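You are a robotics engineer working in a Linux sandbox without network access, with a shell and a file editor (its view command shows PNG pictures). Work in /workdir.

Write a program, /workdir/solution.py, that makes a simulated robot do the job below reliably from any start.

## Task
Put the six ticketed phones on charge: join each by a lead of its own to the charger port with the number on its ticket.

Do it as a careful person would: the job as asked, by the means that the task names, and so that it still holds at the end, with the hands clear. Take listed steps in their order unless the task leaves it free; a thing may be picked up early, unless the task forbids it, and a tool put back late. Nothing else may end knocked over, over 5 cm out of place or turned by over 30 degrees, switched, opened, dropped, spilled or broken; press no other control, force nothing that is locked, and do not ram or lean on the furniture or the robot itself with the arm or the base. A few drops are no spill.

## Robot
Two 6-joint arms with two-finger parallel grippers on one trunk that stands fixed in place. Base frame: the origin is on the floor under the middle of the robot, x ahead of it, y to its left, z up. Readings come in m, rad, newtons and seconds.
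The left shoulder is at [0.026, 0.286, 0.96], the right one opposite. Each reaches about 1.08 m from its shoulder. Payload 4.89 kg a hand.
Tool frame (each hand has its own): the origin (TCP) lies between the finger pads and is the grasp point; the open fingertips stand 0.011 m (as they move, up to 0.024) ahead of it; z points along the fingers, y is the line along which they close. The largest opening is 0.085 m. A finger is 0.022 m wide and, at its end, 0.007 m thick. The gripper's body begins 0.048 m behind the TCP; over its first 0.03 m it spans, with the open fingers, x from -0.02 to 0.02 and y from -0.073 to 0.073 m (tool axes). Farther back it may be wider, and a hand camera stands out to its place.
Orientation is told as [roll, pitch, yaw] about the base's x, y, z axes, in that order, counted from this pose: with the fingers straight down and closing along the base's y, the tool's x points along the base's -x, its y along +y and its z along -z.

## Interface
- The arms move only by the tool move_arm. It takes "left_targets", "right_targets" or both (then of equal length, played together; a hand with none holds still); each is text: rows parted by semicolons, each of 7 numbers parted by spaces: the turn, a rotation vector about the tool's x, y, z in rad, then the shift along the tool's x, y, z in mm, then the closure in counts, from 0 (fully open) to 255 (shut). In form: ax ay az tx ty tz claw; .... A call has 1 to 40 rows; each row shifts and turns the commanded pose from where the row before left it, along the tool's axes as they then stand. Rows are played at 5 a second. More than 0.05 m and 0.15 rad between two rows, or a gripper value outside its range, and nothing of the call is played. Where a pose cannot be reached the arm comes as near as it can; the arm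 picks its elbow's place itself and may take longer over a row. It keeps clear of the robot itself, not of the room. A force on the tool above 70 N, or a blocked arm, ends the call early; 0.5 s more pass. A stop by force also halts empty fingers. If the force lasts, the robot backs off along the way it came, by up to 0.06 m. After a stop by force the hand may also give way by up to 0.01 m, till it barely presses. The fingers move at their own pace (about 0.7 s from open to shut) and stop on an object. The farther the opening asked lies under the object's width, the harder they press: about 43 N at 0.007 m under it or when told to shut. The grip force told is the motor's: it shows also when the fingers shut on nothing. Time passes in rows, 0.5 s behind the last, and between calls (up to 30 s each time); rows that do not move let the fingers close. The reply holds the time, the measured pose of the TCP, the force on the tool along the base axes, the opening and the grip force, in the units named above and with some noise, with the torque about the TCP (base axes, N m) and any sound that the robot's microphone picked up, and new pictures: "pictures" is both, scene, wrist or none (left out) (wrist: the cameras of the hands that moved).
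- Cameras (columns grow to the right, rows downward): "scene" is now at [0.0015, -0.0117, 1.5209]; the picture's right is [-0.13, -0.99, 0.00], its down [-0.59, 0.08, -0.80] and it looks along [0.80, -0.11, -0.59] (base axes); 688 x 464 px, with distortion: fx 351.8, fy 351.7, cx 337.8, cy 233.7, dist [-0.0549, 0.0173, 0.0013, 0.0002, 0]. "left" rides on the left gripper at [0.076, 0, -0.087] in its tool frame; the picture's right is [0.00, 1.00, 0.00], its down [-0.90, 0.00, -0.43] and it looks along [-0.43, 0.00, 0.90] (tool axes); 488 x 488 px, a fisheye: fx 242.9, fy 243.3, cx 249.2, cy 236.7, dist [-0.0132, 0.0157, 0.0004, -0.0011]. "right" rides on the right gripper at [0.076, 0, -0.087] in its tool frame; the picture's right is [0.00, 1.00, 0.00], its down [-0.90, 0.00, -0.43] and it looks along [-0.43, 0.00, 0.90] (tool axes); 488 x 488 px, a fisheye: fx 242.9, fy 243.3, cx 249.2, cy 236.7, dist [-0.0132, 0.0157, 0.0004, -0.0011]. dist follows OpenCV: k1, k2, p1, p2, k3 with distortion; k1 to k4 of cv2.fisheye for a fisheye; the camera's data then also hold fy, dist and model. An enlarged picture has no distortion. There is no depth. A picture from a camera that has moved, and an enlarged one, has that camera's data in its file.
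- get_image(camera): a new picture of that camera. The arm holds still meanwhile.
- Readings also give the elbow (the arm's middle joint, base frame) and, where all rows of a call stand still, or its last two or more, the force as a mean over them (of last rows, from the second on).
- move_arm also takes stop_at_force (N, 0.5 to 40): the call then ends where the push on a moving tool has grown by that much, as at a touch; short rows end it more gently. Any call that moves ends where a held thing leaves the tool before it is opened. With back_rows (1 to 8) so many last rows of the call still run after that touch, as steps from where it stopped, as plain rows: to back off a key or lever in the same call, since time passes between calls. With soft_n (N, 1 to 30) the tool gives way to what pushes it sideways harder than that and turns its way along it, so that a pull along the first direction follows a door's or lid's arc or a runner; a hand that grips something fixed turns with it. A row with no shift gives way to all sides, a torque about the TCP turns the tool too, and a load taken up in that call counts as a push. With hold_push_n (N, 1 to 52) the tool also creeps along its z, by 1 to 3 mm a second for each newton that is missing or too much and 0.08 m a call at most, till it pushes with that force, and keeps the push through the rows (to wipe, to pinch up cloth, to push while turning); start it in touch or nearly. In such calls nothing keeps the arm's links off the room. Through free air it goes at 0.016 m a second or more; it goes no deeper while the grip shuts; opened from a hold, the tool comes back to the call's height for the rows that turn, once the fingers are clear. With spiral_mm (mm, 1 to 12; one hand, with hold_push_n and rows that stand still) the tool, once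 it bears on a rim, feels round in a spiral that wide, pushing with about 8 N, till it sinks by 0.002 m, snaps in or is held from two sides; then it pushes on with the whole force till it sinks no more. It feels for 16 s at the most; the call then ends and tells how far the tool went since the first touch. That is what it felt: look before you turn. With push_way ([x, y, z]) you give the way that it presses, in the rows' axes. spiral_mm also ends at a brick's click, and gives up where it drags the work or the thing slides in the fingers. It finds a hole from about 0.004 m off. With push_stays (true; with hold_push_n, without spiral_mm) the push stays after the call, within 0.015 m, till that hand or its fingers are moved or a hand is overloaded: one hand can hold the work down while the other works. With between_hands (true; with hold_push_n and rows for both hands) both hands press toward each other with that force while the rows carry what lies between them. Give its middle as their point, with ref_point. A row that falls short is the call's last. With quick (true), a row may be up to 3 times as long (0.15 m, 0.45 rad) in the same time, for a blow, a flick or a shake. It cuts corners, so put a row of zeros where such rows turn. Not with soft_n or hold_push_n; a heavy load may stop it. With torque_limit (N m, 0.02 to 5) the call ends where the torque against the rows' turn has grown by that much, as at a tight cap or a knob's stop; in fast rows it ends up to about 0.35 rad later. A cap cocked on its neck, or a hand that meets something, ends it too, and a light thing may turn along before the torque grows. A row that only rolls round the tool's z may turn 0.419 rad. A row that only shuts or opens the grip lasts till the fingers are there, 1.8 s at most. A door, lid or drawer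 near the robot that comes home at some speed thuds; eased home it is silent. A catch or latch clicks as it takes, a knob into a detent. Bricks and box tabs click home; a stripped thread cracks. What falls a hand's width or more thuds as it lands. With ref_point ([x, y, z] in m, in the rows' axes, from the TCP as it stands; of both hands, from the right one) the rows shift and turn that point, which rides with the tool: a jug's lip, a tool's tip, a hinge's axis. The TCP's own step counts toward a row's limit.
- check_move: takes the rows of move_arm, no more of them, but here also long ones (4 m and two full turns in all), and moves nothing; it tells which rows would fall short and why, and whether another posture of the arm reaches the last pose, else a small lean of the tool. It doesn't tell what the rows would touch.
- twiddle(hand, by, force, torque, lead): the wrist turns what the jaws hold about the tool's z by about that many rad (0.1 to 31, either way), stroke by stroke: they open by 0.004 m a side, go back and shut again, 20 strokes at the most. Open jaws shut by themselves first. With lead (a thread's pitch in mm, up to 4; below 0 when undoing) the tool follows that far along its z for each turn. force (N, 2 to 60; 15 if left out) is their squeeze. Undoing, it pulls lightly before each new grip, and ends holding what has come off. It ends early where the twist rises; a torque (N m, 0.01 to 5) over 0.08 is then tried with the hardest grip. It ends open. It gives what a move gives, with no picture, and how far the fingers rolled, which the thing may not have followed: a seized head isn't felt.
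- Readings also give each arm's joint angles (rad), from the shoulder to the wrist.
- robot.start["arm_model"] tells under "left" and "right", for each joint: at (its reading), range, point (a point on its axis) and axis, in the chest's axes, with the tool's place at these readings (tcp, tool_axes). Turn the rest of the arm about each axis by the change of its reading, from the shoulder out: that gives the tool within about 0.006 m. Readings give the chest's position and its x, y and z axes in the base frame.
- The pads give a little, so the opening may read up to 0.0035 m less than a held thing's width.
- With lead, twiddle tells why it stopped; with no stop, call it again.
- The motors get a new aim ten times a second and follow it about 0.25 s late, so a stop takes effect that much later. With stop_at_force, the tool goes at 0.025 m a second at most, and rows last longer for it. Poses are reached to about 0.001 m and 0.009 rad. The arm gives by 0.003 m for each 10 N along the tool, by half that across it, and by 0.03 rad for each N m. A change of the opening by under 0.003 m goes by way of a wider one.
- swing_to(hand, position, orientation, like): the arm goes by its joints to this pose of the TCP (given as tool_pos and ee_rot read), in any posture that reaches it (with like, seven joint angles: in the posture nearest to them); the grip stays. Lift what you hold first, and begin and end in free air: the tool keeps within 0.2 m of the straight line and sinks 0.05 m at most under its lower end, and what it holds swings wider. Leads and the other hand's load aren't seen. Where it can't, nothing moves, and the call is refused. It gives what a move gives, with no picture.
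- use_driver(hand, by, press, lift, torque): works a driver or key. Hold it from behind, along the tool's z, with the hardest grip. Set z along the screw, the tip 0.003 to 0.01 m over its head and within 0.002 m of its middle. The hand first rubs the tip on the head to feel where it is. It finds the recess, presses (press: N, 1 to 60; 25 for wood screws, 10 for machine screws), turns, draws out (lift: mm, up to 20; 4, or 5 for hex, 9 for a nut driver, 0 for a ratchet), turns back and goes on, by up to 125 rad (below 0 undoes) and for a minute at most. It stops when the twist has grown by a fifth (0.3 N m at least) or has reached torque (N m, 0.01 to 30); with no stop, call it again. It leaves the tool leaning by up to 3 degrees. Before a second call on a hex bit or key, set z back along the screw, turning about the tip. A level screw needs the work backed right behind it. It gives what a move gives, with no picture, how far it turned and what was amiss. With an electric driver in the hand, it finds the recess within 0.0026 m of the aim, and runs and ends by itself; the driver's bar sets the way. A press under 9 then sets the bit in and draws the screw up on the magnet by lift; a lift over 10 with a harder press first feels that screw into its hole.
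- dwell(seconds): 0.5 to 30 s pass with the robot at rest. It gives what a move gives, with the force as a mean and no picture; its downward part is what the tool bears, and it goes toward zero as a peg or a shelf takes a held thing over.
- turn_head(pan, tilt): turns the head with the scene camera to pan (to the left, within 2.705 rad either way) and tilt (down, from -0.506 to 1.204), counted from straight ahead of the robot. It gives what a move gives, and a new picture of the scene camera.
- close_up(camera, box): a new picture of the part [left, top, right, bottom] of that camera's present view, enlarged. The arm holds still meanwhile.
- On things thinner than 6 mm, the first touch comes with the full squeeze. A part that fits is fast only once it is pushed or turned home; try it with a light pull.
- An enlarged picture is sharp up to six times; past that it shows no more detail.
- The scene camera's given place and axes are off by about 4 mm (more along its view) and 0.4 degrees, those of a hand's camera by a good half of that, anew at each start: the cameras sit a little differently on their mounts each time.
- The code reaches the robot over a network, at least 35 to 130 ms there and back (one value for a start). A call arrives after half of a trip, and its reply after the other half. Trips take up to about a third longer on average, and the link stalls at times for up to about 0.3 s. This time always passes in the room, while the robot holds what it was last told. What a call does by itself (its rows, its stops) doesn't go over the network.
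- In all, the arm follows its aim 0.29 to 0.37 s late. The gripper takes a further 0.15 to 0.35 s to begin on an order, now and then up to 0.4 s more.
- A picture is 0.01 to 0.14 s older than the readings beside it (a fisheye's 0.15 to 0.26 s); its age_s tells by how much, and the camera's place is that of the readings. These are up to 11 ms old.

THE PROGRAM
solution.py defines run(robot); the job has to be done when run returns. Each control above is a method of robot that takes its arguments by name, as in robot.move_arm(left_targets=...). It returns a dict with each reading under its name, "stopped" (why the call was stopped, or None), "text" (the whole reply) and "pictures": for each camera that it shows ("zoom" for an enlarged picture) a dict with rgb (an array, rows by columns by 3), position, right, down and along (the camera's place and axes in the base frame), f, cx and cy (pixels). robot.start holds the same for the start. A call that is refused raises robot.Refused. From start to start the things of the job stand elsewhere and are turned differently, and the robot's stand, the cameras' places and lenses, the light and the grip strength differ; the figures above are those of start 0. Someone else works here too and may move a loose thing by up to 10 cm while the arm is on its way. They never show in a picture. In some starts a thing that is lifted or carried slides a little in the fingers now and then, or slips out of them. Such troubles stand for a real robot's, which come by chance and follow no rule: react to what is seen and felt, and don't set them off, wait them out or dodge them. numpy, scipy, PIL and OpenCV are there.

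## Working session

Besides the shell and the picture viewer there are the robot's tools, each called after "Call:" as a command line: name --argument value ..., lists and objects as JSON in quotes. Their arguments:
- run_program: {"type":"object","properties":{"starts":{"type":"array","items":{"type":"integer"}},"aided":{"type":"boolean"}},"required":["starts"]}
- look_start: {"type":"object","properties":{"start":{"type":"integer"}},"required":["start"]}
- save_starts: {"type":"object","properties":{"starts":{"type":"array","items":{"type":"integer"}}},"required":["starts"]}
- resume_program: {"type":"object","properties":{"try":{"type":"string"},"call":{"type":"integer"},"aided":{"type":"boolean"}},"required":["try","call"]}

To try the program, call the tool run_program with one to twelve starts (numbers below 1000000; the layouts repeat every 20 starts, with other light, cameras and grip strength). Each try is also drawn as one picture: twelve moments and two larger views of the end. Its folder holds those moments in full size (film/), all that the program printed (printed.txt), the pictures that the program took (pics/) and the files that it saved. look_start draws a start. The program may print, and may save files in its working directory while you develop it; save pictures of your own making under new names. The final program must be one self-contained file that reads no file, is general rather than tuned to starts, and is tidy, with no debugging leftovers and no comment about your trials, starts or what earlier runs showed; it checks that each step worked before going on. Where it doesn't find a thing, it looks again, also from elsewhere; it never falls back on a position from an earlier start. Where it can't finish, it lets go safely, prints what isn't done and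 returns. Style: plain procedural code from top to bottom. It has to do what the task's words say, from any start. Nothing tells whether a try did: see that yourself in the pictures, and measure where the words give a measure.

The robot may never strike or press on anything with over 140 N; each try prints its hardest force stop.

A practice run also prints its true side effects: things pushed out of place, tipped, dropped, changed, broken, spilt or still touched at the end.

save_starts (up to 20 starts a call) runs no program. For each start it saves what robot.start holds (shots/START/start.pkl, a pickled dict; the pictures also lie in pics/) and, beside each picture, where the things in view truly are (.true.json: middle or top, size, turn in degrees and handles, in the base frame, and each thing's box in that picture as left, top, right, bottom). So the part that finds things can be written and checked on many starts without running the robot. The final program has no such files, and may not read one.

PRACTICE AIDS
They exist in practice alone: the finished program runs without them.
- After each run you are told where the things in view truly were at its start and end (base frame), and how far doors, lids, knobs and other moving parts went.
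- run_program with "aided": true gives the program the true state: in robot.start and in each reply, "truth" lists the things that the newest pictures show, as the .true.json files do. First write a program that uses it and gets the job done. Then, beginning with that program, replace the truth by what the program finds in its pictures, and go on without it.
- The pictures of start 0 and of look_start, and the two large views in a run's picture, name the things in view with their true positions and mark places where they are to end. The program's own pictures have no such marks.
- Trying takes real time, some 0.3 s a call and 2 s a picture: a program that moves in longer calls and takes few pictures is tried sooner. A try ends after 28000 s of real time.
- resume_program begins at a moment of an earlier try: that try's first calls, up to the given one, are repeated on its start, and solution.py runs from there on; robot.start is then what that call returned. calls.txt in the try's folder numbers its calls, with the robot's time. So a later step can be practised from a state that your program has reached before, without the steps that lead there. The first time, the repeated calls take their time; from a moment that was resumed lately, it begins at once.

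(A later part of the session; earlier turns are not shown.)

View /workdir/work/m.png

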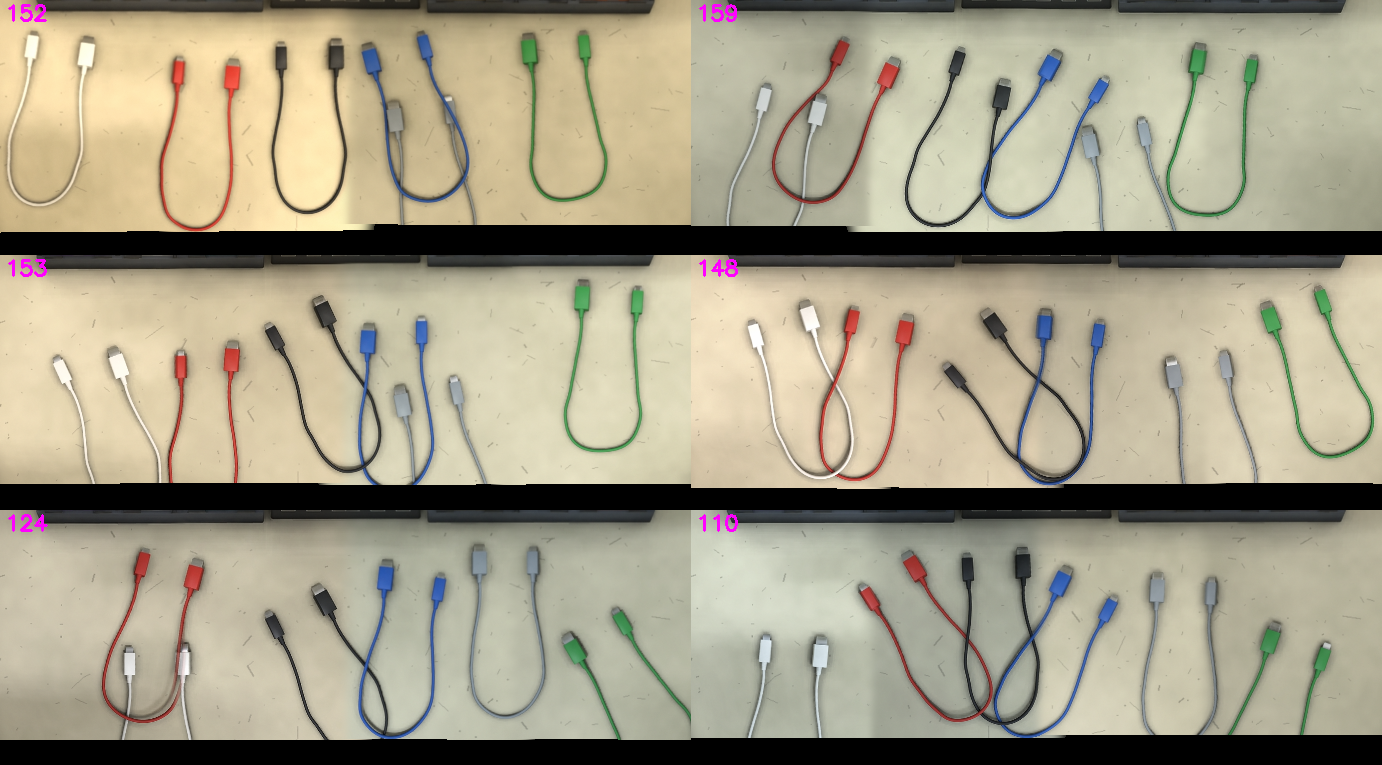

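```bash
cd /workdir && ls src work runs | head -150 && wc -l src/*
```

```text
runs:
002_start3
003_start3
004_start3
005_start3
006_start0
006_start3
006_start6
006_start9
007_start0
007_start6
008_start0
008_start1
009_start0
009_start12
009_start18
009_start6
010_start21
010_start22
010_start23
010_start24
010_start25
010_start29
010_start32
010_start33
010_start35
010_start36
010_start37
010_start39
011_start27
011_start28
011_start30
011_start31
011_start34
011_start40
011_start45
011_start46
011_start52
011_start53
011_start58
011_start59
012_start41
012_start42
012_start47
012_start48
012_start65
012_start72
012_start73
012_start79
013_start100
013_start101
013_start102
013_start103
013_start112
013_start113
013_start114
013_start115
013_start116
013_start117
013_start118
013_start119
014_start104
014_start105
014_start106
014_start107
014_start108
014_start109
014_start110
014_start111
014_start128
014_start132
014_start133
014_start139
015_start124
015_start125
015_start127
015_start144
015_start148
015_start152
015_start153
015_start159
015_start168
015_start172
015_start173
015_start179

src:
a_head.py
b_geom.py
c_move.py
d_station.py
e_plugs.py
f_search.py
g_grip.py
h_insert.py
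z_arm.py
z_run.py
z_survey.py

work:
all0.png
all1.png
arm.py
bad.pkl
base.py
build.sh
ed.py
geo.py
lib.py
m.png
m1.png
mont.py
odd.py
pushes.py
pushstat.py
show.py
src_007
src_010
src_011
src_012
src_013
src_014
src_015
t1.py
t10.py
t11.py
t12.py
t13.py
t14.py
t15.py
t16.py
t17.py
t18.py
t2.py
t3.py
t4.py
t5.py
t6.py
t7.py
t8.py
t9.py
tops.py
truth.py
z0.png
   84 src/a_head.py
  105 src/b_geom.py
  140 src/c_move.py
  216 src/d_station.py
  286 src/e_plugs.py
  116 src/f_search.py
  192 src/g_grip.py
  206 src/h_insert.py
   28 src/z_arm.py
  118 src/z_run.py
   30 src/z_survey.py
 1521 total
```

```bash
cd /workdir && cat src/a_head* src/b_geom* src/c_move*
```

```text
"""Put six ticketed phones on charge, each by its own lead to the port with its ticket's number.

Lengths are in metres and angles in radians. The charger and the two phone racks stand in one
row, the "station". Its frame has the origin on the table under the middle of the charger's
front, x pointing into the ports, y to the left and z up.
"""
import cv2
import numpy as np
from scipy.optimize import least_squares, linear_sum_assignment
from scipy.spatial.transform import Rotation

# ---------------------------------------------------------------- the shapes of things
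TABLE_GUESS = 0.74
TABLE_HALF_WIDTH = 0.38
STATION_HALF_WIDTH = 0.34
PORT_Y = 0.026 * np.array([2.5, 1.5, 0.5, -0.5, -1.5, -2.5])
PHONE_Y = np.array([0.2937, 0.2135, 0.1333, -0.1333, -0.2135, -0.2937])
TICKET_DIGIT = dict(x=0.047, z=0.0295, width=0.0265, height=0.038)
PORT_DIGIT = dict(x=0.0185, z=0.045, width=0.013, height=0.021)
BODY_LENGTH = 0.024
BOOT_WIDTH = 0.006
CABLE_WIDTH = 0.0036
ROW_X = -0.038
PLUGS = {
    "large": dict(width=0.016, height=0.008, metal_length=0.009, socket_z=0.022, aim_over=0.0008,
                  flush=0.0, socket_inside=(0.0131, 0.0055), empty_contrast=1.05),
    "small": dict(width=0.0122, height=0.0065, metal_length=0.0065, socket_z=0.025, aim_over=0.0,
                  flush=-0.001, socket_inside=(0.0094, 0.0036), empty_contrast=0.45),
}
# Tints are logarithms of red over green and of blue over green, counted from the table's.
LEAD_TINTS = {"red": (0.85, 0.06), "blue": (-0.45, 0.64), "green": (-0.68, -0.38)}
LEADS = ("white", "grey", "black", *LEAD_TINTS)
DIGIT_SHAPES = """
...###.... ..#####... ...####... .....###.. .########. ...#####..
.#####.... .########. .########. .....###.. .########. ..#######.
######.... ####..###. .###..###. ....####.. .##....... .###..###.
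##..###... ###....### ###....### ...##.##.. .##....... ###.......
....###... .......### .......##. ...##.##.. .##....... ###.......
....###... ......###. ......###. ..##..##.. .#######.. ###.####..
....###... .....####. ....####.. ..##..##.. #########. #########.
....###... ....####.. ....#####. .##...##.. ###...#### ###....###
....###... ...###.... .......### ##....##.. .......### ###....###
....###... ..###..... .......### ########## .......### ###....###
....###... .###...... ###....### ########## .......### ###....###
....###... ####...... ####..#### ......##.. ###...#### .###..####
########## ########## .########. ......##.. .########. ..#######.
########## ########## ...#####.. ......##.. ..#####... ...#####..
"""
DIGITS = [np.array([[c == "#" for c in line.split()[k]] for line in DIGIT_SHAPES.split("\n")[1:-1]],
                   np.float32) for k in range(6)]

# ---------------------------------------------------------------- the robot
HANDS = ("left", "right")
FINGERS_DOWN = np.diag([-1.0, 1.0, -1.0])
FINGERTIP = 0.024
FINGER_WIDTH = 0.022
FINGER_THICKNESS = 0.007
FULL_OPENING = 0.085
FINGER_PLAY = 0.0035
GRIP_DEPTH = 0.0054  # any deeper, and the thick part of a finger meets the plug in the next port
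SHUT = 255
TRAVEL_HEIGHT = 0.08
CARRY_HEIGHT = 0.062
PUSH_FORCE = 20
ARM_GIVE = 0.0003
# Sideways and upward offsets with which a plug is offered to its socket, for a first and a second grip.
AIMS = (((0, 0), (0, 0.0018), (0, -0.0018), (0, 0.0036)), ((0, 0), (0.0015, 0), (-0.0015, 0), (0, -0.0036)))
MOST_MOVES = 18
HEAD_VIEWS = ((0, 0.8), (0.3, 0.7), (-0.3, 0.7), (0, 0.95))
# Views of the table: the camera's distance and lean, the field's size and how far it is set back.
VIEWS = {"wide": (0.26, 0.3, 0.24, 0), "plug": (0.18, 0.18, 0.155, 0.031), "seat": (0.18, 0.18, 0.125, 0.016)}
PARK = {"left": np.array([0.42, 0.47, 1.02]), "right": np.array([0.42, -0.47, 1.02])}
#DBG{
COUNT, PICS, EVENTS, LINES = [0], {}, [], []
FAULTS, RNG, PROBE = 0, [None], False
def note(*a):
    LINES.append(" ".join(np.array2string(x, precision=2, suppress_small=True, max_line_width=300) if isinstance(x, np.ndarray) else "%.2f" % x if isinstance(x, float) else str(x) for x in a))
def event(*a):
    EVENTS.append(a)
def dump(job):
    import pickle
    open("log.txt", "w").write("\n".join(LINES) + "\n")
    pickle.dump(dict(pics=PICS, events=EVENTS, job={k: v for k, v in job.items() if k not in ("robot", "arms", "picture")}), open("log.pkl", "wb"))
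#DBG}


# ================================================================ geometry
def about_z(angle):
    return Rotation.from_rotvec([0, 0, angle]).as_matrix()


def heading(yaw):
    """Level unit vectors for one yaw or several."""
    return np.stack([np.cos(yaw), np.sin(yaw), np.zeros_like(yaw, float)], -1)


def at_height(point, z):
    return np.array([point[0], point[1], z])


def tool_axes(yaw, pitch=0.0):
    return Rotation.from_euler("xyz", [0, pitch, yaw]).as_matrix() @ FINGERS_DOWN


def wrap(angle):
    return (angle + np.pi) % (2 * np.pi) - np.pi


def in_base(station, x, y, z):
    return station["origin"] + about_z(station["yaw"]) @ np.array([x, y, z])


def in_station(station, points):
    return (points - station["origin"]) @ about_z(station["yaw"])


def camera_axes(pic):
    return np.column_stack([pic["right"], pic["down"], pic["along"]])


def project(pic, points):
    """Pixel (column, row) of points given in the base frame."""
    x, y, z = np.moveaxis((np.asarray(points) - pic["position"]) @ camera_axes(pic), -1, 0)
    if pic.get("model") == "fisheye":
        r = np.hypot(x, y) + 1e-12
        angle = np.arctan2(r, z)
        bent = angle * np.polyval([*pic["dist"][::-1], 1], angle ** 2)
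        a, b = x / r * bent, y / r * bent
    else:
        a, b = x / np.maximum(z, 1e-6), y / np.maximum(z, 1e-6)
        if pic.get("model"):
            r2 = np.minimum(a * a + b * b, 3.0)
            scale = 1 + pic["dist"][0] * r2 + pic["dist"][1] * r2 ** 2
            a, b = a * scale, b * scale
    return np.stack([pic["f"] * a + pic["cx"], pic.get("fy", pic["f"]) * b + pic["cy"]], -1)


def seen_at(pic, point, z):
    """Where the line of sight through a point has the height z."""
    sight = point - pic["position"]
    return pic["position"] + sight * (z - pic["position"][2]) / sight[2]


def in_view(pic, points):
    uv = project(pic, points)
    return bool(np.all((uv > 0) & (uv < np.array(pic["rgb"].shape[1::-1]) - 1)))


def sample(pic, points):
    """Colours of a grid of points, and which of them lie inside the picture."""
    uv = project(pic, points).astype(np.float32)
    rows, cols = pic["rgb"].shape[:2]
    seen = (uv[..., 0] > 0) & (uv[..., 0] < cols - 1) & (uv[..., 1] > 0) & (uv[..., 1] < rows - 1)
    rgb = cv2.remap(pic["rgb"].astype(np.float32), uv[..., 0], uv[..., 1], cv2.INTER_LINEAR,
                    borderMode=cv2.BORDER_REPLICATE)
    return rgb, seen


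def grid(centre, across, down, width, height, step):
    """Points on a plane round a centre, laid out like the pixels of a picture."""
    cols = np.arange(-round(width / 2 / step), round(width / 2 / step) + 1) * step
    rows = np.arange(-round(height / 2 / step), round(height / 2 / step) + 1) * step
    return centre + cols[None, :, None] * across + rows[:, None, None] * down


def flat_grid(centre, yaw, width, length, step):
    """A level grid as seen from above, with the direction yaw pointing up."""
    axes = about_z(yaw)
    return grid(centre, -axes[:, 1], -axes[:, 0], width, length, step)


def peak(score):
    """Row, column (to a fraction of a pixel) and value of the highest point."""
    r, c = np.unravel_index(np.argmax(score), score.shape)
    place = []
    for line, i in ((score[:, c], r), (score[r], c)):
        bend = line[i - 1] - 2 * line[i] + line[i + 1] if 0 < i < len(line) - 1 else 0
        place.append(i + 0.5 * (line[i - 1] - line[i + 1]) / bend if bend < 0 else float(i))
    return place[0], place[1], float(score[r, c])


def grid_point(points, row, col):
    return points[0, 0] + row * (points[1, 0] - points[0, 0]) + col * (points[0, 1] - points[0, 0])


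def window(image, row, col, half_rows, half_cols):
    """A part of an image round a pixel, with the part's first row and column."""
    r0, c0 = max(int(round(row)) - half_rows, 0), max(int(round(col)) - half_cols, 0)
    return image[r0:int(round(row)) + half_rows + 1, c0:int(round(col)) + half_cols + 1], r0, c0


# ================================================================ moving and taking pictures
def measured_pose(reply, hand):
    turn = Rotation.from_euler("xyz", reply[hand + "_ee_rot"]).as_matrix()
    return np.array(reply[hand + "_tool_pos"], float), turn @ FINGERS_DOWN


def new_arm(start, hand):
    """What the program keeps about an arm: its commanded pose, last readings and camera."""
    pos, axes = measured_pose(start, hand)
    pic = start["pictures"][hand]
    lens = {k: v for k, v in pic.items() if k != "rgb"}
    return dict(hand=hand, pos=pos, axes=axes, way=np.zeros(3), claw=0, reply=start, readings=3, pops=0,
                lens=lens, mount_pos=axes.T @ (pic["position"] - pos), mount_axes=axes.T @ camera_axes(pic),
                mount_error=np.zeros(6), column=np.array(start["arm_model"][hand]["point"][0][:2]))


def claw_for(opening):
    return int(np.clip(round(255 * (1 - opening / FULL_OPENING)), 0, 255))


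def leg_rows(arm, pos, axes=None, step=0.045, count=None):
    """Rows of a straight leg from the commanded pose, which is advanced to the leg's end."""
    axes = arm["axes"] if axes is None else axes
    turn = Rotation.from_matrix(arm["axes"].T @ axes).as_rotvec()
    shift = pos - arm["pos"]
    count = count or int(max(1, np.ceil(np.linalg.norm(shift) / step), np.ceil(np.linalg.norm(turn) / 0.14)))
    rows = []
    for _ in range(count):
        numbers = [*(turn / count), *(1000 * arm["axes"].T @ shift / count)]
        rows.append(" ".join("%.5f" % n for n in numbers) + " %d" % arm["claw"])
        arm["axes"] = arm["axes"] @ Rotation.from_rotvec(turn / count).as_matrix()
    arm["pos"], arm["axes"], arm["way"] = np.array(pos, float), axes, shift / (np.linalg.norm(shift) + 1e-9)
    return rows


def still_rows(arm, count=1):
    return ["0 0 0 0 0 0 %d" % arm["claw"]] * count


def note_reply(arm, reply, pushing=False):
    """Keep the readings. The record of the commanded pose is a running mean of what they show;
    after a push or a stop, it is set along the way that the tool went."""
    arm["reply"] = reply
    arm["pops"] += "pop" in reply["text"]
    pos, axes = measured_pose(reply, arm["hand"])
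    shift, turn = pos - arm["pos"], Rotation.from_matrix(arm["axes"].T @ axes).as_rotvec()
    note("  mv", arm["hand"][0], reply["time"], 1000 * shift, 1000 * turn, reply[arm["hand"] + "_force"], 1000 * reply[arm["hand"] + "_opening"], "c%.1f g%.1f" % (85 - arm["claw"] / 3, reply[arm["hand"] + "_grip_force"]), (reply["stopped"] or "")[:90], [l for l in reply["text"].split("\n") if "heard" in l] or "")  #DBG
    way = -arm["axes"][:, 0] if pushing else arm["way"]
    on_its_way = np.linalg.norm(np.cross(way, shift)) < 0.005 and np.linalg.norm(turn) < 0.04
    if on_its_way and (pushing or reply["stopped"]):
        force = np.array(reply[arm["hand"] + "_force"]) * (pushing and not reply["stopped"])
        arm["pos"] = arm["pos"] + way * (way @ (shift - ARM_GIVE * force))
        arm["readings"] = 3
        return
    if reply["stopped"] or np.linalg.norm(shift) > 0.008 or np.linalg.norm(turn) > 0.04:
        arm["readings"] = 0
    share = 1 / min(arm["readings"] + 1, 8)
    arm["readings"] += 1
    arm["pos"] = arm["pos"] + share * shift
    arm["axes"] = arm["axes"] @ Rotation.from_rotvec(share * turn).as_matrix()


def play(robot, arm, rows, **options):
    """Play any number of rows with one arm, up to the first stop."""
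    for first in range(0, len(rows), 40):
        reply = robot.move_arm(**{arm["hand"] + "_targets": ";".join(rows[first:first + 40])}, **options)
        if reply["stopped"]:
            break
    note_reply(arm, reply, "hold_push_n" in options)
    return reply


def trim(robot, arm, place, tolerance, point=np.zeros(3)):
    """Take out the arm's play: nudge a point of the tool to a place, within a tolerance for each axis."""
    for _ in range(4):
        pos, axes = measured_pose(arm["reply"], arm["hand"])
        miss = place - pos - axes @ point
        if arm["reply"]["stopped"] or np.all(np.abs(miss) < tolerance) or np.linalg.norm(miss) > 0.008:
            return
        play(robot, arm, leg_rows(arm, arm["pos"] + 0.8 * miss), stop_at_force=4)


def play_both(robot, arms, rows):
    """Play rows with both arms at once, up to the first stop."""
    count = max(len(rows[hand]) for hand in HANDS)
    rows = {hand: rows[hand] + still_rows(arms[hand], count - len(rows[hand])) for hand in HANDS}
    for first in range(0, count, 40):
        reply = robot.move_arm(**{hand + "_targets": ";".join(rows[hand][first:first + 40]) for hand in HANDS})
        if reply["stopped"]:
            break
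    for hand in HANDS:
        note_reply(arms[hand], reply)


def with_pose(pic, position, axes):
    return dict(pic, position=position, right=axes[:, 0], down=axes[:, 1], along=axes[:, 2])


def corrected(pic, mount_error):
    axes = camera_axes(pic)
    return with_pose(dict(pic, uncorrected=pic), pic["position"] + axes @ mount_error[:3],
                     axes @ Rotation.from_rotvec(mount_error[3:]).as_matrix())


def enlarge(robot, camera, view, size, points):
    """An enlarged picture of a camera that takes in the given points."""
    uv = project(view, points).reshape(-1, 2)
    low, high = np.clip(uv.min(0), 0, np.array(size) - 20), np.clip(uv.max(0), 0, size)
    high = np.maximum(high, low + 20)
    COUNT[0] += 1  #DBG
    return robot.close_up(camera=camera, box=[int(n) for n in (*low, *high)])["pictures"]["zoom"]


def hand_picture(robot, arm, points):
    pos, axes = measured_pose(arm["reply"], arm["hand"])
    view = with_pose(arm["lens"], pos + axes @ arm["mount_pos"], axes @ arm["mount_axes"])
    size = robot.start["pictures"][arm["hand"]]["rgb"].shape[1::-1]
    pic = corrected(enlarge(robot, arm["hand"], view, size, points), arm["mount_error"])
    pic["index"] = COUNT[0] - 1  #DBG
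    PICS[pic["index"]] = dict({k: v for k, v in pic.items() if k not in ("rgb", "uncorrected")}, tool_pos=pos, tool_axes=axes)  #DBG
    return dict(pic, tool_pos=pos, tool_axes=axes)


def scene_picture(robot, view, points):
    return enlarge(robot, "scene", view, view["rgb"].shape[1::-1], points)


def outline(centre, yaw, width, length):
    """Corners and side middles of a level rectangle."""
    steps = [(i * length / 2, j * width / 2, 0) for i in (-1, 0, 1) for j in (-1, 0, 1)]
    return centre + np.array(steps) @ about_z(yaw).T


def viewing_place(arm, target, axes, distance, lean):
    """The TCP's place from which the camera sees a target this far off and this far over its axis."""
    camera = axes @ arm["mount_axes"]
    sight = np.cos(lean) * camera[:, 2] - np.sin(lean) * camera[:, 1]
    return target - distance * sight - axes @ arm["mount_pos"]
```

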